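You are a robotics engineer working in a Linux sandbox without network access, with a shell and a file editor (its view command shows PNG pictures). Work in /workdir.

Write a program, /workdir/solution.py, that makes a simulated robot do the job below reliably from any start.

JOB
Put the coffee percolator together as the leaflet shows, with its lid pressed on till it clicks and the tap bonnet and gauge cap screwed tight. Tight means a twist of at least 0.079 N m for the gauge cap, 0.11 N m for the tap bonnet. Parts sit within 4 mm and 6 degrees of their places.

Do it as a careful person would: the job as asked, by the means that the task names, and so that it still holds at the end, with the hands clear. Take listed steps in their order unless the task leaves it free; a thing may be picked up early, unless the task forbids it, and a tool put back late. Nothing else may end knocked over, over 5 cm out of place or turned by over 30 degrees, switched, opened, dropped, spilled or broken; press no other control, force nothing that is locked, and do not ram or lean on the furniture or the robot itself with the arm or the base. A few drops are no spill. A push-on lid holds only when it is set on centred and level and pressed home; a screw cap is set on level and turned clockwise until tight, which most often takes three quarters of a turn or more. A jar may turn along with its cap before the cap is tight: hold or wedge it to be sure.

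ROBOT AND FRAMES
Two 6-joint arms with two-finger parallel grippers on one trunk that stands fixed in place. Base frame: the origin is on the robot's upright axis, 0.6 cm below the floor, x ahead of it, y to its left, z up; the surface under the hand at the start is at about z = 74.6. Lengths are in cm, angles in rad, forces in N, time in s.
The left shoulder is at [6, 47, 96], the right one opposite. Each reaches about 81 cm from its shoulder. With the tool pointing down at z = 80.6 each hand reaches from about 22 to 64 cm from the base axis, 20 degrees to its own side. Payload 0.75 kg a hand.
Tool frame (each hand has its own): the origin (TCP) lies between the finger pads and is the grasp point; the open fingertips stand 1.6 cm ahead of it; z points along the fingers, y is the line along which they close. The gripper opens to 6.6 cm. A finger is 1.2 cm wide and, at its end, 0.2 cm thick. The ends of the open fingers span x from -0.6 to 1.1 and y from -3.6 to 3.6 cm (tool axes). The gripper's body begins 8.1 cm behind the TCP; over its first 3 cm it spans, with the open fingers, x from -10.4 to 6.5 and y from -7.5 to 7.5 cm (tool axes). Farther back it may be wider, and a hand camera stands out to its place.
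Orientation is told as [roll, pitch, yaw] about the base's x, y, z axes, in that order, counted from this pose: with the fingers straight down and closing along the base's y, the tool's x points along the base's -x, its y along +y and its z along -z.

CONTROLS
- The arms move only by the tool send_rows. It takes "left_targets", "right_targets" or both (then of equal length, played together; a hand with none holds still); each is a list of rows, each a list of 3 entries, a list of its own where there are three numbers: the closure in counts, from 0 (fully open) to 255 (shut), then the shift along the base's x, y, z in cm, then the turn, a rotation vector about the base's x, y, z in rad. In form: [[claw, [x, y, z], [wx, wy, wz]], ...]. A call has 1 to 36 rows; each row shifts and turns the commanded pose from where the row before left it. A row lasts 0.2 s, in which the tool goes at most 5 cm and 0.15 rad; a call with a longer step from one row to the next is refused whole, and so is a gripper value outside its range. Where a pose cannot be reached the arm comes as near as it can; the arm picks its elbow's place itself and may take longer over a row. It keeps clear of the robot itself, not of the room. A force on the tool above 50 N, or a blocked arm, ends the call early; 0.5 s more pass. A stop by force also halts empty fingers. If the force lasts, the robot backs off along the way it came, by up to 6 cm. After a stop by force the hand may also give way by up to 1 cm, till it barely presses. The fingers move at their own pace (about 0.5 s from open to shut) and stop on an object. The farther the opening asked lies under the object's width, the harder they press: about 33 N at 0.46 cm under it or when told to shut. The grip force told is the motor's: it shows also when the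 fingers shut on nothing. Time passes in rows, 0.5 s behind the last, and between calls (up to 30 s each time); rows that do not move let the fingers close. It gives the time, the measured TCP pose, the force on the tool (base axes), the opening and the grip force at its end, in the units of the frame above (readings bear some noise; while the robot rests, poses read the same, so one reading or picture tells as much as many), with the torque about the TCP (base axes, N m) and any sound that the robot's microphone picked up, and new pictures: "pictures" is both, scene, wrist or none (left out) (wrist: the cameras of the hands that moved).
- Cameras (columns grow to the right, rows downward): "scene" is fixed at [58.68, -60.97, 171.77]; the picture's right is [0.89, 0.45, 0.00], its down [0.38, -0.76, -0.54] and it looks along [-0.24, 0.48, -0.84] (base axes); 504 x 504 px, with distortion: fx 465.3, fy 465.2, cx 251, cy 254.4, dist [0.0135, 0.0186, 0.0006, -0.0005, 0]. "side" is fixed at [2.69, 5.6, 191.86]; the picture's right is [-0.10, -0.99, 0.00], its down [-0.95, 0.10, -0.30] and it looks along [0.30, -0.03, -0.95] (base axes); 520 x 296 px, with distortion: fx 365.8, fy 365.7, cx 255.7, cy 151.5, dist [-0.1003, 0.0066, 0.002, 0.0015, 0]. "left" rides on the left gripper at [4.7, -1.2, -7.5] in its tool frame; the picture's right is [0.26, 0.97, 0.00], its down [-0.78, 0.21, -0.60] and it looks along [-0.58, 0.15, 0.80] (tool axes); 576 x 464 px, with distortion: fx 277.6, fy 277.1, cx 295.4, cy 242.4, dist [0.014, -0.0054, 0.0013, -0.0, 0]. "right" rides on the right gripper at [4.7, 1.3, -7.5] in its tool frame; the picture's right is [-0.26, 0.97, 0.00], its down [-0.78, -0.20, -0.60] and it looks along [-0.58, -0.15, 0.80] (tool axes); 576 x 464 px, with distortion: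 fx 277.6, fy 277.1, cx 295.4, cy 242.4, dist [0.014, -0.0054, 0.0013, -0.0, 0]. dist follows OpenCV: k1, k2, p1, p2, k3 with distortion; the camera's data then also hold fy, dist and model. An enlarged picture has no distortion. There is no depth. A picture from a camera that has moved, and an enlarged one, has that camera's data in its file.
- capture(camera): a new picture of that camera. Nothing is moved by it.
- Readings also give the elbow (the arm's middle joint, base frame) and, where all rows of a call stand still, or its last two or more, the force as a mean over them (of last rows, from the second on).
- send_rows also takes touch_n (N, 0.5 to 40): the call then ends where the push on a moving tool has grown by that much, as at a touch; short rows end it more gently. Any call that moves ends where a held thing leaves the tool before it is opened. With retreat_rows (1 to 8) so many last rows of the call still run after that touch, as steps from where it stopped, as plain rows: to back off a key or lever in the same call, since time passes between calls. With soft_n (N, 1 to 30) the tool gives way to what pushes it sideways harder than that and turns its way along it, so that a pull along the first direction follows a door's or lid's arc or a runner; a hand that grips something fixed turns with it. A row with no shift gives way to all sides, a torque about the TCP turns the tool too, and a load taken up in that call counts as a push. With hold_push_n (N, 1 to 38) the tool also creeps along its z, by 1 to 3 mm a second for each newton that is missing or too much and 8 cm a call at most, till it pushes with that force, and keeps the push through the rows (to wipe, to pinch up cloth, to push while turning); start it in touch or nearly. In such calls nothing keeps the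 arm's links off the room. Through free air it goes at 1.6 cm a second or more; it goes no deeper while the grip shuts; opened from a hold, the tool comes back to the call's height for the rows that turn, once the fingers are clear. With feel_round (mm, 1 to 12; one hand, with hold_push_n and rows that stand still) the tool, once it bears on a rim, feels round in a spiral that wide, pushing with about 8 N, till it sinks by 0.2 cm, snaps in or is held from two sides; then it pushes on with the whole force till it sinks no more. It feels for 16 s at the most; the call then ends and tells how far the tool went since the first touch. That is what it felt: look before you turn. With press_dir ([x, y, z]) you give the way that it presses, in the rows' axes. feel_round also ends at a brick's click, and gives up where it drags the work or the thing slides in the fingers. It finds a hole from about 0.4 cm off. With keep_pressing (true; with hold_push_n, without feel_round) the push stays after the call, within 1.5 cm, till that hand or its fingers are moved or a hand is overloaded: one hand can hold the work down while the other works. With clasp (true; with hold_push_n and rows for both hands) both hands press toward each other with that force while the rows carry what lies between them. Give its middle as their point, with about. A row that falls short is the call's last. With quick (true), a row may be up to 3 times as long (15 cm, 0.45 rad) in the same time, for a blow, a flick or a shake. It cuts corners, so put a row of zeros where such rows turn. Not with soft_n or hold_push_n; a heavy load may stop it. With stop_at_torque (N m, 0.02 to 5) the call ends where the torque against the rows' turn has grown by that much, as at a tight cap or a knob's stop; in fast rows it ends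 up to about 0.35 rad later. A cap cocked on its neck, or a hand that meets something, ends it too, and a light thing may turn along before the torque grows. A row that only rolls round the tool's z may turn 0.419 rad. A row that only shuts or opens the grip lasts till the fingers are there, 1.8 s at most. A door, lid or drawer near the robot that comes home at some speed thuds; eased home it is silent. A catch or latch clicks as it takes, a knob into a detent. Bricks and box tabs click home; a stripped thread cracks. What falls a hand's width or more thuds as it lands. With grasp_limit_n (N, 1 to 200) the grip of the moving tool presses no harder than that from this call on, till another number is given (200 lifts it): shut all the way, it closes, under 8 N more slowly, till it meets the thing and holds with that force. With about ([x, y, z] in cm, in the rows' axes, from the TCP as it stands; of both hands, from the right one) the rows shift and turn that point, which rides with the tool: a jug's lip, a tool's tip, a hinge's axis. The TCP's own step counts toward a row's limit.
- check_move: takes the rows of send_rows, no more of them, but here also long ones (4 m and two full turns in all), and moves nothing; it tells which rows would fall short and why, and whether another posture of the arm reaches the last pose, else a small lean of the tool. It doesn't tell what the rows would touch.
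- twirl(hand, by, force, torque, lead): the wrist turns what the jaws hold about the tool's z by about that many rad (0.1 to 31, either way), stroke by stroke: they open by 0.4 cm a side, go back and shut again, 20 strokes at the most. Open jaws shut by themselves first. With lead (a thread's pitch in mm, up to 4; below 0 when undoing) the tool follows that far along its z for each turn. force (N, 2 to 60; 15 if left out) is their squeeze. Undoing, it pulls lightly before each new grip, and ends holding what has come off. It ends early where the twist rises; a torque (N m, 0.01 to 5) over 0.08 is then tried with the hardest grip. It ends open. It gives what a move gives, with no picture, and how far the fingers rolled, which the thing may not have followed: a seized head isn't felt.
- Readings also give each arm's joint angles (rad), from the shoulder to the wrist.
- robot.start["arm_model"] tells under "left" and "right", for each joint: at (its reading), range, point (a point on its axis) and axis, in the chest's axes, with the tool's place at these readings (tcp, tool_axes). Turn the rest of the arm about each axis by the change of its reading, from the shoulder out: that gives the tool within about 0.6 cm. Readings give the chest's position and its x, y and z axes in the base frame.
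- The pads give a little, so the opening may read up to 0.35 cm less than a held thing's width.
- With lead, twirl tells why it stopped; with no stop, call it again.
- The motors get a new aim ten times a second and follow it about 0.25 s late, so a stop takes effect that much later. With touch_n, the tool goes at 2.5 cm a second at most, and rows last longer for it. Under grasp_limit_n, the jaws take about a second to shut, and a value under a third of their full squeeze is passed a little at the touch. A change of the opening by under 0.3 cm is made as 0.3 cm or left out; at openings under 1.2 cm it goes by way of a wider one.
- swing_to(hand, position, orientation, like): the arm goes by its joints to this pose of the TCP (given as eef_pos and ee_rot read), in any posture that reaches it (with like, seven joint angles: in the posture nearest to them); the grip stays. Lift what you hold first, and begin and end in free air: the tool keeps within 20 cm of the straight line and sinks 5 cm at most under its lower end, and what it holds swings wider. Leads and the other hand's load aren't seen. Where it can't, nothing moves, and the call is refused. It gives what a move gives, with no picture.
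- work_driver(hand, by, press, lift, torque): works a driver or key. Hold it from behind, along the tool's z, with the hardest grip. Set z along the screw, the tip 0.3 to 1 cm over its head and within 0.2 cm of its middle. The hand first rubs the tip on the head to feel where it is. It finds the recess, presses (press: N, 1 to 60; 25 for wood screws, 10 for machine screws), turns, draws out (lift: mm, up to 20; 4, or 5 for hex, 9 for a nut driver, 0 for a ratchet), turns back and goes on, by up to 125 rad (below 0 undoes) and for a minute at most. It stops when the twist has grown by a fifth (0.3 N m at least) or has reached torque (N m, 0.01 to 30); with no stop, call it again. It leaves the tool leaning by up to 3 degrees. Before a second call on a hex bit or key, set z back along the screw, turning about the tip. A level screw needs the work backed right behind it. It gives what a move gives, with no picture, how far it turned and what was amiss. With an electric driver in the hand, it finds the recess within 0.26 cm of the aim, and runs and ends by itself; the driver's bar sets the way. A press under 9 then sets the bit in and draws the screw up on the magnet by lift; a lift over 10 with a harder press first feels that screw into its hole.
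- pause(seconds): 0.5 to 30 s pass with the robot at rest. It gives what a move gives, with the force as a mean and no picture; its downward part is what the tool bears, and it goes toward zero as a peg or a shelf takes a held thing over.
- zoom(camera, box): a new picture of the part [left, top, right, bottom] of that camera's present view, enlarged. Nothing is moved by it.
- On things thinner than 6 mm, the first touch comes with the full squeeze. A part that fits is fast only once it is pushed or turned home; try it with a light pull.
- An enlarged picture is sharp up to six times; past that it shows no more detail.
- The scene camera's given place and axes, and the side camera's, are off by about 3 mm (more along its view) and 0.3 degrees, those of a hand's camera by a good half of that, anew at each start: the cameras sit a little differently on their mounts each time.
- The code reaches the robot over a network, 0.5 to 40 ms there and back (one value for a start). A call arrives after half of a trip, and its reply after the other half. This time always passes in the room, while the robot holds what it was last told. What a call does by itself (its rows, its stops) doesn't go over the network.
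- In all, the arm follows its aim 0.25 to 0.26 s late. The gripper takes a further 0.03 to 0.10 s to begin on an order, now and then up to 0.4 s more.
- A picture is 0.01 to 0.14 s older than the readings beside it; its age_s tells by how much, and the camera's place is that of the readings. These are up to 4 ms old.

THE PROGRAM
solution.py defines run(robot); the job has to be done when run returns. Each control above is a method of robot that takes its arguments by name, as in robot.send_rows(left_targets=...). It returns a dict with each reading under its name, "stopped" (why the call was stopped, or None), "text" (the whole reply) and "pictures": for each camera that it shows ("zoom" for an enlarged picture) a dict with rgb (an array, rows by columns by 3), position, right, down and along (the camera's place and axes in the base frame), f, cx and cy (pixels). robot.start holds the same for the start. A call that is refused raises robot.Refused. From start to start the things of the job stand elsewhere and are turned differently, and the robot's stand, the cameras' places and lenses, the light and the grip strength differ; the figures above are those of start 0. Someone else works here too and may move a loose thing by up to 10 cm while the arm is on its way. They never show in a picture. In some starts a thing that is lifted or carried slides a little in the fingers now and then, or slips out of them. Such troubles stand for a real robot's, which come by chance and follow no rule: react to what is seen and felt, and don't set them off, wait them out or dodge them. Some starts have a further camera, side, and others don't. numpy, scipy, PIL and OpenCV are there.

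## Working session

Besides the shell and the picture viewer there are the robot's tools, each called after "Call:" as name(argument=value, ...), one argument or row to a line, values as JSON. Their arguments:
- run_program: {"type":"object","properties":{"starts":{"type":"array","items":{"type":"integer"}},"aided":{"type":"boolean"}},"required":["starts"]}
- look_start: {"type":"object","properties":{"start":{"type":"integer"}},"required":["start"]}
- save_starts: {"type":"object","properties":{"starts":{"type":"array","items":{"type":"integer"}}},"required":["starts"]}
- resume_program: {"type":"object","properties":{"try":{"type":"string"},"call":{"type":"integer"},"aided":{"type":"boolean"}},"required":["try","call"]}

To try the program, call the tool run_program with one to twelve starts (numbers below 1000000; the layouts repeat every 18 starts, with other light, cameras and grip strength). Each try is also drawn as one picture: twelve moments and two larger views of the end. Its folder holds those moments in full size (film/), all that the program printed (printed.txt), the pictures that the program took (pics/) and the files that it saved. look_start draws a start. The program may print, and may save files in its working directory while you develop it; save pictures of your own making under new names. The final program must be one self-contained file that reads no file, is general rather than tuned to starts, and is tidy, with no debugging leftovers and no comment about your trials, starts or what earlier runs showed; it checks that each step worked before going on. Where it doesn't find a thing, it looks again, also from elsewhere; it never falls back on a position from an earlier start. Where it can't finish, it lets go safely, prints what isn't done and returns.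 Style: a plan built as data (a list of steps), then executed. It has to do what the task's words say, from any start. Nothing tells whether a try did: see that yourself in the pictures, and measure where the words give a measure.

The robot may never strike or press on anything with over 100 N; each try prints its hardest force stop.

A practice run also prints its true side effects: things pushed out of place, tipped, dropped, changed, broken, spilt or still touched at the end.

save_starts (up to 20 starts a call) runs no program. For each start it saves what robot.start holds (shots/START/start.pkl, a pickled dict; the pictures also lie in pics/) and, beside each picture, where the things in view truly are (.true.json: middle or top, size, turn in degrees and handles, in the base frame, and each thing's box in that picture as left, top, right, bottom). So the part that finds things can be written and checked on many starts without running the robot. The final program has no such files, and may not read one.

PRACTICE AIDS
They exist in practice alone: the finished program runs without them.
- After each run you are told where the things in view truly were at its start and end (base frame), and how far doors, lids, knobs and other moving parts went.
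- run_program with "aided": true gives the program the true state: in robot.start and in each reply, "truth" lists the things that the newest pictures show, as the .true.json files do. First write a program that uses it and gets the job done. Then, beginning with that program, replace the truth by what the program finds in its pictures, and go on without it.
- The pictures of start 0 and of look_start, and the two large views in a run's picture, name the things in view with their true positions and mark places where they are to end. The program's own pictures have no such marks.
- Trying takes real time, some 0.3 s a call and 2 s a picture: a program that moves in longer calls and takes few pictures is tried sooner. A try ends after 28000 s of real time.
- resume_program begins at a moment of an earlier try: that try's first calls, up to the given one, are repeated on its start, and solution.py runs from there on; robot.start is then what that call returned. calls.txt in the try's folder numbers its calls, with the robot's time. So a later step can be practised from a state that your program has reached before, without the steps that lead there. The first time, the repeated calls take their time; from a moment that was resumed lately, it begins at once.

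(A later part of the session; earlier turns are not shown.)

View /workdir/v/a.png

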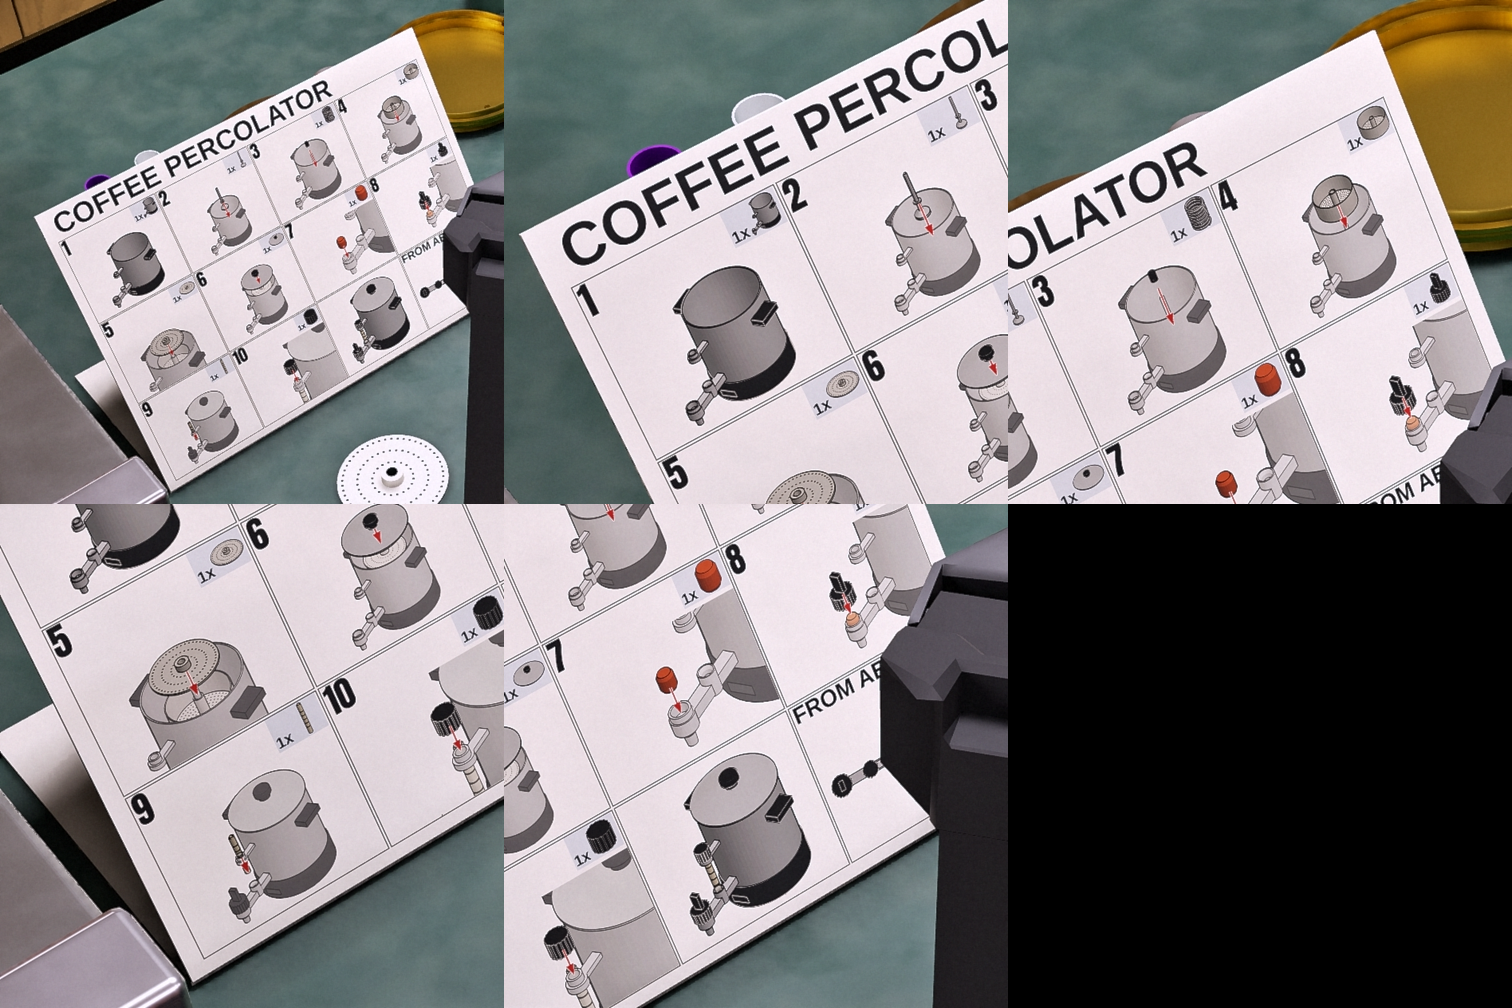

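View /workdir/runs/002_start2/film.png

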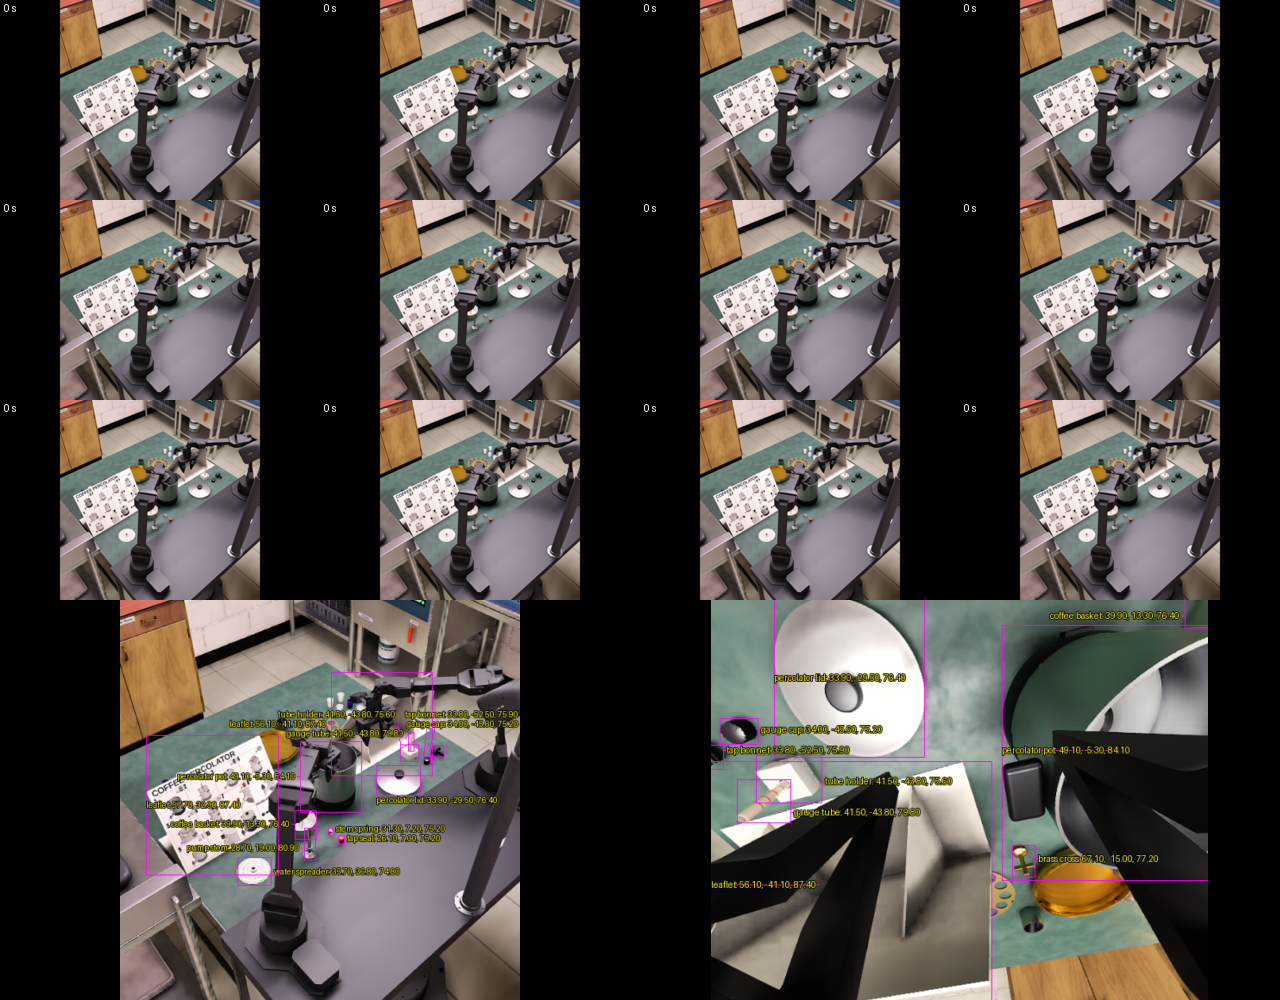

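```bash
cd /workdir; cat > solution.py <<'E'
import numpy as np, pickle
def project(c,P):
    d=np.asarray(P,float)-c['position']
    x,y=d@c['right']/(d@c['along']),d@c['down']/(d@c['along'])
    k=c.get('dist',np.zeros(5)); r2=x*x+y*y; g=1+k[0]*r2+k[1]*r2*r2
    return np.array([c['cx']+c['f']*x*g,c['cy']+c.get('fy',c['f'])*y*g])
def run(robot):
    S=robot.start
    print(S.keys()); print(S['truth'] if len(str(S['truth']))<300 else str(S['truth'])[:300])
    tr=S['truth']
    if isinstance(tr,dict): tr=tr.get('things') or [t for v in tr.values() for t in (v['things'] if isinstance(v,dict) else v)]
    T={t['name']:t for t in tr}
    rows=lambda h,p:[[0,list((np.array(p)-S[h+'_eef_pos'])/14),[0,0,0]]]*14
    robot.send_rows(left_targets=rows('left',[28,58,108]),right_targets=rows('right',[28,-58,108]))
    pot=T['percolator pot']; a=np.radians(pot['yaw']-90); u=np.array([np.cos(a),np.sin(a),0]); c=np.array(pot['centre'])
    pts=[c+u*9-[0,0,2],c-u*5.5+[0,0,4]]+[T[n]['centre'] for n in('pump stem','coffee basket','tap bonnet','gauge tube','percolator lid')]
    for cam in('scene','side'):
        C=S['pictures'][cam]; H,W=C['rgb'].shape[:2]
        for p in pts:
            q=project(C,p); s=max(W/12,12*C['f']/np.linalg.norm(p-C['position'])*W/H)
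            try: robot.zoom(camera=cam,box=[int(q[0]-s),int(q[1]-s*H/W),int(q[0]+s),int(q[1]+s*H/W)])
            except robot.Refused as e: print(e)
E
cat > mont.py <<'E'
import sys,glob
from PIL import Image, ImageDraw
def mont(files,out,cols=3,scale=1.0,label=True):
    ims=[Image.open(f).convert('RGB') if isinstance(f,str) else Image.fromarray(f) for f in files]
    ims=[i.resize((int(i.width*scale),int(i.height*scale)),Image.LANCZOS) for i in ims]
    w=max(i.width for i in ims); h=max(i.height for i in ims); cols=min(cols,len(ims))
    M=Image.new('RGB',(w*cols,h*((len(ims)+cols-1)//cols)))
    for k,i in enumerate(ims):
        M.paste(i,(k%cols*w,k//cols*h))
        if label and isinstance(files[k],str): ImageDraw.Draw(M).text((k%cols*w+2,k//cols*h+2),files[k].split('/')[-1][:-4],fill=(255,255,0))
    M.save(out)
if __name__=='__main__':
    mont(sys.argv[3:],'v/a.png',int(sys.argv[1]),float(sys.argv[2]))
E
```

```text
(no output)
```

Call:
run_program(
  starts=[3],
  aided=true,
)

```text
start 3: the program ran to its end; ended at 3 s after 15 calls; force stops 0; side effects: none; picture: runs/003_start3/film.png
truly, at the start (base frame, cm): percolator pot middle [53.0, -0.1, 84.8], turned -92.0 degrees; pump stem middle [34.0, 33.2, 81.6], turned -170.0 degrees; stem spring middle [35.2, 22.6, 75.9], turned 110.0 degrees; coffee basket middle [45.3, 23.0, 77.1], turned -66.0 degrees; water spreader middle [41.1, 45.1, 75.5], turned -15.0 degrees; gauge tube middle [45.3, -40.6, 80.5], turned -105.0 degrees; tap seal middle [42.5, -46.9, 75.9], turned 112.0 degrees; percolator lid middle [42.7, -24.3, 77.1], turned 87.0 degrees; gauge cap middle [33.0, -39.6, 75.9], turned 97.0 degrees; tap bonnet middle [28.9, -27.6, 76.6], turned -128.0 degrees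; tube holder middle [45.3, -40.6, 76.3], turned -105.0 degrees; leaflet middle [61.7, -38.7, 88.1], turned 87.0 degrees
truly, at the end (base frame, cm): percolator pot middle [53.0, -0.1, 84.8], turned -92.0 degrees; pump stem middle [34.0, 33.2, 81.6], turned -170.0 degrees; stem spring middle [35.2, 22.6, 75.9], turned 110.0 degrees; coffee basket middle [45.3, 23.0, 77.1], turned -66.0 degrees; water spreader middle [41.1, 45.1, 75.5], turned -15.0 degrees; gauge tube middle [45.3, -40.6, 80.5], turned -105.0 degrees; tap seal middle [42.5, -46.9, 75.9], turned 112.0 degrees; percolator lid middle [42.7, -24.3, 77.1], turned 87.0 degrees; gauge cap middle [33.0, -39.6, 75.9], turned 97.0 degrees; tap bonnet middle [28.9, -27.6, 76.6], turned -128.0 degrees; stand mixer plug middle [43.6, 93.2, 99.8], turned 87.0 degrees; tube holder middle [45.3, -40.6, 76.3], turned -105.0 degrees; stand mixer cord middle [48.5, 90.1, 93.6]
dict_keys(['stopped', 'text', 'time_s', 'left_eef_pos', 'left_ee_rot', 'left_wrist_force', 'left_ft_torque', 'left_gripper_width', 'left_finger_force', 'left_joint angles', 'left_elbow', 'right_eef_pos', 'right_ee_rot', 'right_wrist_force', 'right_ft_torque', 'right_gripper_width', 'right_finger_force', 'right_joint angles', 'right_elbow', 'chest position', 'chest axes', 'truth', 'pictures', 'arm_model'])
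[{'name': 'percolator pot', 'centre': [53.0, -0.1, 84.8], 'size': [21.6, 27.7, 20.0], 'yaw': -92.0, 'tilt': 0, 'foot_top_z': [74.8, 94.8]}, {'name': 'pump stem', 'centre': [34.0, 33.2, 81.6], 'size': [4.0, 4.0, 13.5], 'yaw': -170.0, 'tilt': 0, 'foot_top_z': [74.8, 88.3]}, {'name': 'stem spring', 'ce
```

```bash
cd /workdir; python3 mont.py 3 1 runs/003_start3/pics/00[1-7]_zoom.png runs/003_start3/pics/00[89]_zoom.png; cat runs/003_start3/calls.txt | head -5
```

```text
1 3.3 s send_rows
2 3.3 s zoom
3 3.4 s zoom
4 3.4 s zoom
5 3.4 s zoom
```

View /workdir/v/a.png

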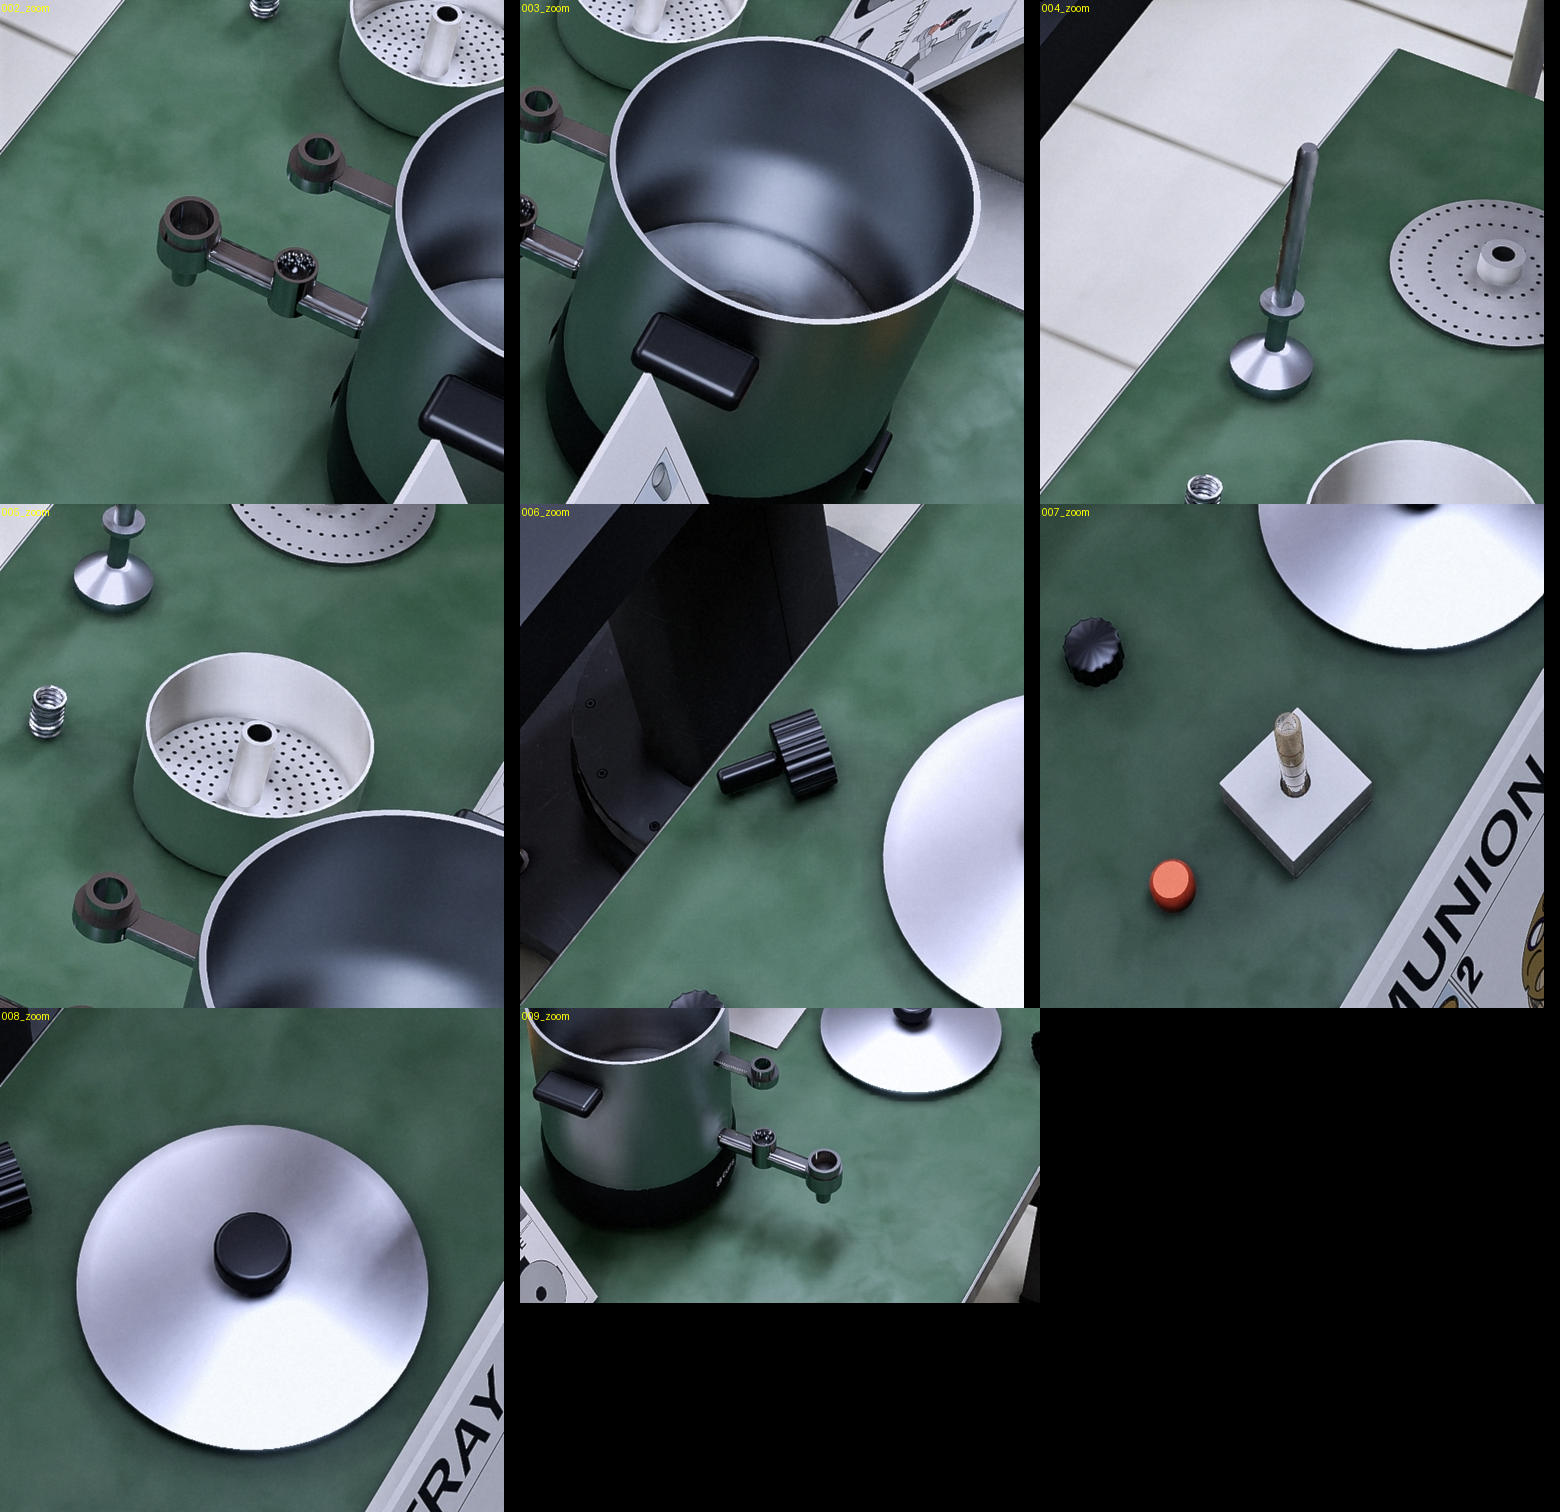

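```bash
cd /workdir; mkdir -p src; cat > src/kin.py <<'E'
import numpy as np, cv2, pickle
from scipy.spatial.transform import Rotation as Rot
from scipy.optimize import least_squares
DOWN=np.diag([-1.,1.,-1.])
def rot(v): return Rot.from_rotvec(v).as_matrix()
def rotvec(R): return Rot.from_matrix(R).as_rotvec()
def unit(v): v=np.asarray(v,float); return v/np.linalg.norm(v)
def Rz(a): return rot([0,0,a])
def read_pose(r,h): return np.array(r[h+'_eef_pos'],float), Rot.from_euler('xyz',r[h+'_ee_rot']).as_matrix()@DOWN
def fk(m,q,full=False):
    R=np.eye(3); t=np.zeros(3); P=[];A=[]
    for p,a,d in zip(m['point'],m['axis'],np.asarray(q)-m['at']):
        p=np.array(p);a=np.array(a)
        P.append(R@p+t+[0,0,96]);A.append(R@a)
        Q=rot(a*d); t=t+R@(p-Q@p); R=R@Q
    out=R@m['tcp']+t+[0,0,96], R@np.array(m['tool_axes']).T
    return out+(np.array(P),np.array(A)) if full else out
def camR(c): return np.array([c['right'],c['down'],c['along']]).T
def project(c,P):
    d=(np.atleast_2d(np.asarray(P,float))-c['position'])@camR(c)
    x,y=d[:,0]/d[:,2],d[:,1]/d[:,2]
    k=c.get('dist',np.zeros(5)); r2=x*x+y*y; g=1+k[0]*r2+k[1]*r2*r2
    X=x*g+2*k[2]*x*y+k[3]*(r2+2*x*x); Y=y*g+k[2]*(r2+2*y*y)+2*k[3]*x*y
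    return np.c_[c['cx']+c['f']*X,c['cy']+c.get('fy',c['f'])*Y]
def rays(c,uv):
    K=np.array([[c['f'],0,c['cx']],[0,c.get('fy',c['f']),c['cy']],[0,0,1]])
    n=cv2.undistortPoints(np.asarray(uv,float).reshape(-1,1,2),K,np.asarray(c.get('dist',np.zeros(5)),float))[:,0]
    return np.c_[n,np.ones(len(n))]
SH={'left':np.array([6,47,96.]),'right':np.array([6,-47,96.])}
def toolR(h,p,lean=0,spin=0):
    d=np.asarray(p)-SH[h]; a=np.arctan2(d[1],d[0])
    return Rz(a)@rot([0,-np.radians(lean),0])@Rz(np.radians(spin))@DOWN
E
cat > src/e1.py <<'E'
def run(robot):
    S=robot.start; cmd={h:read_pose(S,h) for h in SH}; log=[(dict(cmd),S)]
    def go(T,pics='wrist'):
        n=max(max(np.linalg.norm(T[h][0]-cmd[h][0])/3,np.linalg.norm(rotvec(T[h][1]@cmd[h][1].T))/.12) for h in T); n=int(n)+1
        kw={h+'_targets':[[0,list((T[h][0]-cmd[h][0])/n),list(rotvec(T[h][1]@cmd[h][1].T)/n)]]*n+[[0,[0,0,0],[0,0,0]]]*2 for h in T}
        r=robot.send_rows(**kw,pictures=pics); cmd.update(T); log.append((dict(cmd),r))
        for h in T:
            p,R=read_pose(r,h); print(h,np.round(T[h][0],1),np.round(p-T[h][0],2),np.round(np.degrees(rotvec(R@T[h][1].T)),1),r[h+'_wrist_force'],r['stopped'] or '',end=' | ')
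        print()
        return r
    L=[((33,25,105),0,-35),((33,25,105),0,0),((33,25,105),0,40),((33,25,105),0,90),((33,25,105),0,140),((33,25,105),0,40),((33,35,105),0,30),((33,45,105),0,0),((25,45,100),0,0),((25,30,100),0,30),((25,18,100),0,50),((33,18,100),0,45),((40,25,108),0,30),((40,25,108),20,30),((44,20,108),35,10),((40,25,108),0,30),((36,35,95),0,20),((36,35,95),-15,20),((36,35,95),15,20),((36,35,95),0,20)]
    for p,l,s in L:
        pl=np.array(p,float); pr=pl*[1,-1,1]
        go({'left':(pl,toolR('left',pl,l,s)),'right':(pr,toolR('right',pr,l,-s))})
    print('small steps')
    for ax in range(3):
        for d in [.1]*7+[-.1]*14+[.1]*7:
            e=np.zeros(3); e[ax]=d
            go({'left':(cmd['left'][0]+e,cmd['left'][1])},'none')
    print(log[-1][1]['text'])
    pickle.dump(log,open('log.pkl','wb'))
E
cat src/kin.py src/e1.py > solution.py
```

```text
(no output)
```

Call:
run_program(
  starts=[0],
  aided=true,
)

```text
start 0: the program ran to its end; ended at 139 s after 104 calls; force stops 0; side effects: none; picture: runs/004_start0/film.png
truly, at the start (base frame, cm): percolator pot middle [49.8, -0.7, 84.6], turned -96.0 degrees; pump stem middle [35.6, 30.5, 81.4], turned -108.0 degrees; stem spring middle [29.3, 10.7, 75.7], turned 29.0 degrees; coffee basket middle [44.0, 19.8, 76.9], turned -177.0 degrees; water spreader middle [46.3, 34.0, 75.3], turned 74.0 degrees; gauge tube middle [48.0, -38.4, 80.3], turned -93.0 degrees; tap seal middle [38.3, -42.0, 75.7], turned 46.0 degrees; percolator lid middle [43.1, -22.9, 76.9], turned 88.0 degrees; gauge cap middle [43.0, -47.7, 75.7], turned 136.0 degrees; tap bonnet middle [33.1, -36.0, 76.4], turned -12.0 degrees; tube holder middle [48.0, -38.4, 76.1], turned -93.0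 degrees; leaflet middle [62.1, -37.5, 87.9], turned 88.0 degrees; leaflet middle [65.6, 36.4, 87.9], turned -92.0 degrees
truly, at the end (base frame, cm): percolator pot middle [49.8, -0.7, 84.6], turned -96.0 degrees; pump stem middle [35.6, 30.5, 81.4], turned -108.0 degrees; stem spring middle [29.3, 10.7, 75.7], turned 29.0 degrees; coffee basket middle [44.0, 19.8, 76.9], turned -177.0 degrees; water spreader middle [46.3, 34.0, 75.3], turned 74.0 degrees; gauge tube middle [48.0, -38.4, 80.3], turned -93.0 degrees; tap seal middle [38.3, -42.0, 75.7], turned 46.0 degrees; percolator lid middle [43.1, -22.9, 76.9], turned 88.0 degrees; gauge cap middle [43.0, -47.7, 75.7], turned 136.0 degrees; tap bonnet middle [33.1, -36.0, 76.4], turned -12.0 degrees; tube holder middle [48.0, -38.4, 76.1], turned -93.0 degrees; leaflet middle [62.1, -37.5, 87.9], turned 88.0 degrees; leaflet middle [65.6, 36.4, 87.9], turned -92.0 degrees
-0.14 -0.09] [-0.5  1.3 -0.2] [-0.5, -1.1, -1.3]  | 
left [36.  35.  95.5] [-0.4  -0.14  0.02] [-0.6  1.1 -0.2] [1.1, -1.6, -1.0]  | 
left [36.  35.  95.4] [-0.33 -0.17  0.1 ] [-0.5  0.9 -0.2] [0.6, 0.2, -0.7]  | 
left [36.  35.  95.3] [-0.27 -0.2   0.21] [-0.7  0.7 -0.2] [0.1, -0.6, 0.7]  | 
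left [36.  35.  95.2] [-0.21 -0.2   0.33] [-0.8  0.6 -0.2] [-0.2, -0.1, 0.2]  | 
left [36.  35.  95.1] [-0.13 -0.22  0.42] [-0.8  0.4 -0.2] [0.7, -0.6, 0.5]  | 
left [36. 35. 95.] [-0.05 -0.26  0.5 ] [-0.9  0.3 -0.2] [1.1, -1.1, 0.2]  | 
left [36.  35.  94.9] [ 0.   -0.29  0.6 ] [-1.   0.  -0.2] [1.3, -1.9, 0.1]  | 
left [36.  35.  94.8] [ 0.01 -0.29  0.65] [-1.  -0.1 -0.2] [0.2, -0.7, 1.3]  | 
left [36.  35.  94.7] [-0.06 -0.27  0.66] [-1.   0.  -0.2] [1.0, -0.4, 0.9]  | 
left [36.  35.  94.6] [-0.12 -0.24  0.65] [-1.   0.  -0.2] [1.5, -0.9, 1.3]  | 
left [36.  35.  94.5] [-0.11 -0.24  0.69] [-1.   0.  -0.2] [1.0, 0.3, 0.5]  | 
left [36.  35.  94.4] [-0.08 -0.25  0.79] [-1.  -0.1 -0.2] [0.6, -0.5, 1.3]  | 
left [36.  35.  94.3] [-0.07 -0.22  0.83] [-1.  -0.1 -0.2] [0.2, 0.0, 0.8]  | 
left [36.  35.  94.4] [-0.07 -0.22  0.73] [-1.  -0.1 -0.2] [0.5, -0.2, 1.1]  | 
left [36.  35.  94.5] [-0.1  -0.21  0.63] [-1.  -0.1 -0.2] [-0.7, -0.2, 1.1]  | 
left [36.  35.  94.6] [-0.19 -0.21  0.5 ] [-0.9  0.1 -0.2] [-0.6, -0.1, 0.1]  | 
left [36.  35.  94.7] [-0.19 -0.21  0.4 ] [-0.9  0.1 -0.2] [-1.2, -0.3, 0.6]  | 
left [36.  35.  94.8] [-0.3  -0.15  0.32] [-0.8  0.4 -0.2] [-0.4, 0.9, 0.3]  | 
left [36.  35.  94.9] [-0.35 -0.14  0.23] [-0.8  0.7 -0.2] [-0.1, 0.5, 0.1]  | 
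left [36. 35. 95.] [-0.35 -0.14  0.13] [-0.8  0.7 -0.2] [-0.6, 0.4, -0.5]  | 
time_s: 138.9
left_eef_pos: [35.65, 34.86, 95.13]
left_ee_rot: [-0.014, 0.011, -0.035]
left_wrist_force: [-0.6, 0.4, -0.5]
left_mean force: [-0.35, 0.01, -0.73]
left_ft_torque: [-0.04, 0.03, -0.02]
left_gripper_width: 6.59
left_finger_force: 0.0
left_joint angles: [0.379, -0.054, 0.0, 2.007, 0.017, 1.194, 0.337]
left_elbow: [10.04, 45.38, 126.3]
right_eef_pos: [35.64, -35.16, 95.02]
right_ee_rot: [0.0, 0.002, 0.03]
right_wrist_force: [-2.0, -1.6, -0.9]
right_mean force: [-1.97, -0.67, -0.58]
right_ft_torque: [-0.03, -0.01, 0.02]
right_gripper_width: 6.59
right_finger_force: 0.2
right_joint angles: [0.38, -0.059, 0.0, 2.016, 0.002, 1.187, 0.349]
right_elbow: [9.92, -45.5, 126.29]
left joints allow a turn about the tool's z of: [3.316, -2.618]
chest position: [0.0, 0.0, 96.0]
chest axes: [[1.0, 0.0, 0.0], [0.0, 1.0, 0.0], [0.0, 0.0, 1.0]]
```

```bash
cd /workdir; ls runs/004_start0; head -21 runs/004_start0/printed.txt; python3 - <<'E'
import sys; sys.path.insert(0,'src')
from kin import *
L=pickle.load(open('runs/004_start0/log.pkl','rb'))
p0=read_pose(L[20][1],'left')[0]
for ax in range(3):
    print([float(round((read_pose(r,'left')[0]-p0)[ax],2)) for c,r in L[21+28*ax:49+28*ax]])
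    print([r['left_wrist_force'][ax] for c,r in L[21+28*ax:49+28*ax]])
E
```

```text
calls.txt
film
film.png
log.pkl
pics
printed.txt
solution.py
left [ 33.  25. 105.] [ 0.11 -0.47  0.09] [-0.   1.9  0.2] [2.5, -1.9, 1.6]  | right [ 33. -25. 105.] [ 0.13 -0.14 -0.53] [-0.2  1.6 -0.6] [1.0, -0.2, -0.5]  | 
left [ 33.  25. 105.] [-0.04 -0.25  0.07] [-0.4  1.6 -0.4] [-0.5, 0.2, -0.3]  | right [ 33. -25. 105.] [ 0.23 -0.06 -0.39] [-0.   0.9  0.1] [1.5, 0.7, -0.2]  | 
left [ 33.  25. 105.] [ 0.16 -0.13  0.06] [-0.4  0.4 -0.4] [2.1, -1.8, 1.0]  | right [ 33. -25. 105.] [ 0.22 -0.13 -0.31] [-0.7  0.3  0. ] [1.4, 0.0, 0.1]  | 
left [ 33.  25. 105.] [ 0.16 -0.06  0.06] [ 0.6 -0.3 -0.1] [1.3, -1.9, 0.2]  | right [ 33. -25. 105.] [ 0.02 -0.18 -0.22] [-1.4  0.4  0.1] [-0.9, -0.8, -0.7]  | 
left [ 33.  25. 105.] [-0.04  0.15  0.21] [ 1.9 -0.  -0. ] [-1.3, 1.3, -1.3]  | right [ 33. -25. 105.] [-0.1  -0.15 -0.1 ] [-1.9  0.8  0.3] [-0.6, 0.0, -1.5]  | 
left [ 33.  25. 105.] [ 0.03 -0.24  0.13] [-0.2  0.5 -0.1] [0.9, -1.5, 0.7]  | right [ 33. -25. 105.] [ 0.1   0.31 -0.19] [-0.3  0.  -0.1] [1.7, 2.7, 1.1]  | 
left [ 33.  35. 105.] [ 0.13 -0.18  0.27] [-0.4  0.4 -0.2] [2.7, -1.8, 0.4]  | right [ 33. -35. 105.] [0.19 0.16 0.06] [-0.1  0.  -0.1] [1.2, 2.0, 1.2]  | 
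left [ 33.  45. 105.] [ 0.14 -0.3   0.5 ] [-1.2  0.4  0.1] [2.3, -0.1, 2.1]  | right [ 33. -45. 105.] [0.23 0.44 0.16] [ 0.3  0.  -0.1] [1.5, 0.3, 0.9]  | 
left [ 25.  45. 100.] [0.02 0.08 0.57] [-1.1  0.2  0.6] [1.8, 0.0, 1.8]  | right [ 25. -45. 100.] [0.06 0.01 0.44] [ 0.6 -0.2 -0.6] [1.2, 0.4, 0.6]  | 
left [ 25.  30. 100.] [-0.24  0.3   0.44] [-0.6  0.5  0.3] [-0.7, 1.6, -0.1]  | right [ 25. -30. 100.] [-0.22 -0.37 -0.02] [-0.3  0.3 -0.3] [-0.9, -1.7, -0.7]  | 
left [ 25.  18. 100.] [-0.05  0.25  0.16] [-0.1  0.3 -0.3] [-1.0, 1.9, -1.5]  | right [ 25. -18. 100.] [-0.12 -0.46 -0.16] [-0.4 -0.   0. ] [-1.2, -2.2, -0.6]  | 
left [ 33.  18. 100.] [-0.57 -0.05  0.09] [-0.1  0.2 -0.1] [-2.1, 2.5, 0.0]  | right [ 33. -18. 100.] [-0.34 -0.16 -0.13] [-0.2 -0.1  0. ] [-2.2, -1.4, -1.4]  | 
left [ 40.  25. 108.] [-0.28 -0.16 -0.05] [-0.2  0.3  0.1] [-3.1, 0.4, -2.2]  | right [ 40. -25. 108.] [-0.07 -0.04 -0.2 ] [-0.3  0.1 -0.2] [-3.0, -1.9, -2.2]  | 
left [ 40.  25. 108.] [ 0.04 -0.42 -0.1 ] [-0.3  0.6 -0.2] [2.9, -1.4, 1.2]  | right [ 40. -25. 108.] [ 0.23  0.18 -0.43] [-0.3  0.4  0.2] [2.2, 1.1, 1.2]  | 
left [ 44.  20. 108.] [0.21 0.16 0.34] [-0.7  0.6 -0.1] [-1.0, 1.4, 0.3]  | right [ 44. -20. 108.] [ 0.17 -0.11  0.35] [ 0.6 -0.1 -0.3] [0.5, 1.2, 1.3]  | 
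left [ 40.  25. 108.] [-0.16 -0.27  0.08] [-0.4  0.2 -0.7] [-2.4, 1.4, -1.8]  | right [ 40. -25. 108.] [-0.18  0.14 -0.22] [-0.3  0.2  0.6] [-2.5, -1.0, -1.5]  | 
left [36. 35. 95.] [-0.06 -0.32  0.26] [-0.7  0.4 -0.2] [1.9, -1.2, 0.3]  | right [ 36. -35.  95.] [ 0.17  0.16 -0.07] [-0.   0.4  0.1] [2.2, 1.7, -0.6]  | 
left [36. 35. 95.] [-0.46 -0.11  0.34] [-0.9  0.2 -0.2] [-2.5, 0.5, -1.1]  | right [ 36. -35.  95.] [-0.3  -0.07  0.09] [0.  0.  0.2] [-2.1, -0.6, -0.1]  | 
left [36. 35. 95.] [-0.11 -0.29  0.33] [-0.5  0.7 -0.5] [2.3, -1.5, -0.2]  | right [ 36. -35.  95.] [ 0.03 -0.04  0.05] [0.1 0.2 0.1] [2.7, 0.9, -0.1]  | 
left [36. 35. 95.] [-0.49 -0.08  0.28] [-0.9  0.1 -0.4] [-2.3, 0.4, -0.3]  | right [ 36. -35.  95.] [-0.38 -0.17  0.01] [-0.   0.1 -0.1] [-1.5, -0.6, -0.7]  | 
small steps
[0.09, 0.21, 0.27, 0.27, 0.45, 0.62, 0.66, 0.66, 0.67, 0.67, 0.66, 0.67, 0.62, 0.58, 0.43, 0.44, 0.37, 0.15, 0.1, 0.07, -0.05, -0.05, -0.05, -0.07, -0.08, -0.08, -0.03, 0.02]
[-1.4, -1.1, -2.6, -1.7, -2.4, -1.4, -2.2, -3.1, -0.2, 0.3, 0.6, 2.1, 1.6, 2.2, 2.1, 2.3, 2.4, 2.2, 1.9, 3.1, 2.9, 1.4, 1.1, 0.0, -1.0, -3.2, -1.8, -2.3]
[0.03, 0.05, 0.19, 0.19, 0.28, 0.38, 0.52, 0.52, 0.51, 0.51, 0.51, 0.38, 0.3, 0.3, 0.16, 0.08, -0.05, -0.1, -0.14, -0.32, -0.41, -0.41, -0.41, -0.41, -0.41, -0.39, -0.25, -0.17]
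[0.5, 0.2, 0.4, 0.3, 0.8, -0.5, 1.3, -0.2, 0.5, 0.3, -0.4, 1.0, 0.8, -0.4, 0.7, 2.0, 1.1, 0.9, 0.8, 1.2, 0.2, 0.9, -0.4, -0.5, 1.3, 0.2, 0.4, -0.1]
[0.05, 0.05, 0.06, 0.1, 0.16, 0.16, 0.19, 0.23, 0.24, 0.22, 0.23, 0.25, 0.24, 0.22, 0.22, 0.17, 0.08, -0.03, -0.09, -0.09, -0.15, -0.15, -0.15, -0.18, -0.18, -0.16, -0.15, -0.15]
[0.1, -0.1, -1.1, -1.7, -1.0, -0.9, -0.8, -1.3, -1.0, -0.7, 0.7, 0.2, 0.5, 0.2, 0.1, 1.3, 0.9, 1.3, 0.5, 1.3, 0.8, 1.1, 1.1, 0.1, 0.6, 0.3, 0.1, -0.5]
```

```bash
cd /workdir; cat >> src/kin.py <<'E'
J6=[0,1,3,4,5,6]
def jac(m,q):
    p,R,P,A=fk(m,q,True)
    return np.r_[np.cross(A,p-P).T,A.T]
def ik(m,p,R,q):
    q=np.array(q,float)
    for i in range(30):
        a,B=fk(m,q); e=np.r_[p-a,rotvec(R@B.T)]
        if np.abs(e).max()<1e-6: break
        d=np.linalg.lstsq(jac(m,q),e,rcond=None)[0]; q+=d*min(1,.3/np.abs(d).max())
    return q
E
python3 - <<'E'
import sys; sys.path.insert(0,'src')
from kin import *
np.set_printoptions(linewidth=200,suppress=True,precision=1)
L=pickle.load(open('runs/004_start0/log.pkl','rb'))
m=L[0][1]['arm_model']['left']
q0=None
for i,(c,r) in enumerate(L[:49]):
    qr=np.array(r['left_joint angles']); q=ik(m,*read_pose(r,'left'),qr); qc=ik(m,*c['left'],qr)
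    if i==20:q0=q
    print(i,((q-qc)*1000)[J6],((q-qr)*1000)[J6] if i<20 else ((q-q0)*1000)[J6])
E
python3 mont.py 3 0.9 runs/004_start0/pics/{003,007,011}_left.png runs/004_start0/pics/{003,009,017}_right.png
```

```text
0 [0. 0. 0. 0. 0. 0.] [-0.1 -0.4 -0.7 -0.9  0.9  1.1]
1 [ -3.6  29.4 -37.3  21.   33.6  -1.3] [ 1.3  1.9 -2.2 -0.4  2.2  0.3]
2 [ -6.7  16.1 -20.9  22.7  23.1 -14.4] [ 0.   0.6 -0.8 -0.2  0.9 -1.1]
3 [ -5.6   7.3 -10.5   9.8   4.2 -12.4] [1.  0.9 0.5 0.4 0.8 0.9]
4 [  4.7   7.2 -10.4 -11.    6.2   3. ] [ 0.2  0.7  0.8 -0.1  0.2 -0.2]
5 [ 12.5   9.4 -17.6 -26.3  29.3  12.3] [ 0.1  0.7 -1.2  0.3 -0.3  0.7]
6 [  0.2   8.9 -14.7   8.1  10.8  -2.5] [-0.2  0.4 -0.6 -0.4  0.4 -0.2]
7 [ -2.7   7.5 -16.5   9.5  11.5  -7.4] [ 0.5 -0.6  0.2 -0.   0.4 -1.7]
8 [ -4.8   8.6 -24.3  21.   21.8  -4.4] [-0.8  1.2 -0.9  0.   1.2 -0.1]
9 [-24.1  -1.2 -18.3  19.1  21.8 -15.8] [ 0.9  0.   0.3  0.2 -0.6  0.5]
10 [-13.6 -15.9  -1.2  14.2  17.3 -11. ] [ 0.3  0.1 -0.3 -1.4 -0.2  0.7]
11 [ -6.1  -8.    4.    5.9   5.  -13.1] [ 0.6  1.6 -0.4 -0.5  0.  -0.5]
12 [  9.7 -11.5  12.3   3.6  -0.1   7.8] [-0.3 -0.2  0.4  1.2 -1.4  0.3]
13 [ 4.1 -3.9  7.   6.  -0.8  6.5] [ 0.4  0.1  0.  -0.5 -0.5  0.3]
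14 [  3.6  12.8 -12.5   9.8   6.4  -0.4] [-0.2  0.2  0.3  0.3 -0.6  2.3]
15 [-15.1   3.  -15.5  28.6  14.6 -21.2] [ 0.6 -0.6 -0.  -1.2  0.3  0.5]
16 [ 3.6 -0.2 -2.4  8.5  1.3 -7.7] [-0.2 -0.2 -2.4 -0.1  1.5  0.1]
17 [ 1.4  0.3 -9.6 14.7 11.9 -7.4] [ 1.9 -0.4  1.3 -1.  -0.9  1.7]
18 [ -0.5 -17.3  10.5  14.5   4.4  -9.8] [ 0.  -2.7  0.5 -1.2 -0.9 -0.5]
19 [  0.8  -0.2 -13.1  18.1  21.2 -15. ] [ 1.2 -1.4 -0.1 -0.5  0.9  1.1]
20 [ -1.8 -18.9  11.9  17.    3.7 -15.7] [0. 0. 0. 0. 0. 0.]
21 [ -0.8 -17.4  12.3  17.3   2.6 -14.7] [-0.1  4.4 -2.9  0.4 -0.6 -0.2]
22 [  0.1 -18.2  10.   17.    4.8 -13.7] [-0.4  6.6 -8.6 -0.   2.  -0.4]
23 [  0.8 -19.5  10.8  16.9   5.2 -13. ] [ -0.8   8.2 -11.1  -0.    3.   -0.7]
24 [  1.9 -22.3  14.2  16.9   4.7 -11.9] [ -0.8   8.2 -11.1  -0.    3.   -0.7]
25 [ -0.1 -19.7  11.6  17.3   5.6 -10. ] [ -3.9  13.7 -17.2   0.3   4.4   0. ]
26 [ -2.  -13.2   4.8  17.7  13.2 -11.9] [ -7.   23.1 -27.4   0.7  12.5  -3. ]
27 [ -1.1 -15.2   6.1  17.7  13.9 -10.9] [ -7.1  24.  -29.5   0.7  13.7  -3.2]
28 [ -2.2 -12.3   2.7  17.7  14.5 -12.1] [ -7.1  24.  -29.5   0.7  13.7  -3.2]
29 [ -3.4  -9.2  -1.3  17.7  15.4 -13.3] [ -7.2  24.2 -30.1   0.7  14.1  -3.3]
30 [ -4.3  -6.9  -4.   17.3  14.8 -14.1] [ -7.   23.6 -29.4   0.4  13.1  -3. ]
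31 [ -4.5  -4.   -7.5  17.3  15.3 -14.2] [ -6.1  23.7 -29.4   0.4  13.1  -2. ]
32 [ -5.7  -0.8 -11.2  17.3  15.9 -15.5] [ -6.2  23.9 -29.8   0.4  13.1  -2.1]
33 [ -7.4   2.6 -10.1  17.7  12.4 -17.3] [ -6.7  24.5 -25.4   0.8   9.2  -2.8]
34 [ -8.6   4.4 -11.5  17.7  11.9 -18.6] [ -6.8  23.3 -23.3   0.8   8.3  -3. ]
35 [ -8.5   4.2 -10.8  16.4  14.1 -18. ] [ -5.5  20.2 -19.3  -0.6   9.9  -1.2]
36 [-10.6   3.6 -14.5  17.4  14.8 -20.4] [ -6.5  16.7 -19.6   0.4  10.2  -2.5]
37 [-11.1   3.7 -14.6  17.   13.8 -18.8] [ -5.8  14.  -16.4   0.1   8.8   0.3]
38 [-11.3   1.7 -10.1  17.7  13.2 -19.3] [-4.8  9.  -8.5  0.8  7.7  1. ]
39 [-12.5   2.6 -11.9  17.7  14.1 -20.5] [-4.8  7.1 -7.   0.8  8.1  1. ]
40 [-11.3   5.2 -15.6  17.8  15.1 -19.3] [-2.5  6.8 -7.4  0.8  8.8  3.4]
41 [-11.6   3.2 -12.9  17.1  12.6 -19.4] [-1.5  1.9 -1.4  0.1  5.8  4.5]
42 [-10.4   0.4  -9.4  17.1  11.8 -18.2] [-1.5  2.  -1.2  0.1  5.5  4.5]
43 [ -9.2  -2.5  -6.1  17.1  11.4 -17. ] [-1.5  2.  -1.2  0.1  5.5  4.5]
44 [ -8.5  -4.9  -3.3  17.8  12.9 -16.5] [-2.   2.5 -1.8  0.8  7.4  3.8]
45 [ -7.5  -8.2   0.5  17.8  12.4 -15.5] [-2.2  2.1 -1.3  0.8  7.4  3.6]
46 [ -6.3 -11.1   3.9  17.8  12.  -14.4] [-2.2  2.1 -1.3  0.8  7.4  3.6]
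47 [ -4.8 -14.1   5.5  17.   11.4 -12.5] [-1.8  2.  -3.   0.1  7.3  4.3]
48 [ -3.  -15.8   5.4  17.   13.3 -10.7] [-1.2  3.1 -6.5  0.1  9.6  4.9]Traceback (most recent call last):
  File "/workdir/mont.py", line 13, in <module>
    mont(sys.argv[3:],'v/a.png',int(sys.argv[1]),float(sys.argv[2]))
    ~~~~^^^^^^^^^^^^^^^^^^^^^^^^^^^^^^^^^^^^^^^^^^^^^^^^^^^^^^^^^^^^
  File "/workdir/mont.py", line 4, in mont
    ims=[Image.open(f).convert('RGB') if isinstance(f,str) else Image.fromarray(f) for f in files]
         ~~~~~~~~~~^^^
    fp = builtins.open(filename, "rb")
FileNotFoundError: [Errno 2] No such file or directory: 'runs/004_start0/pics/003_left.png'
```

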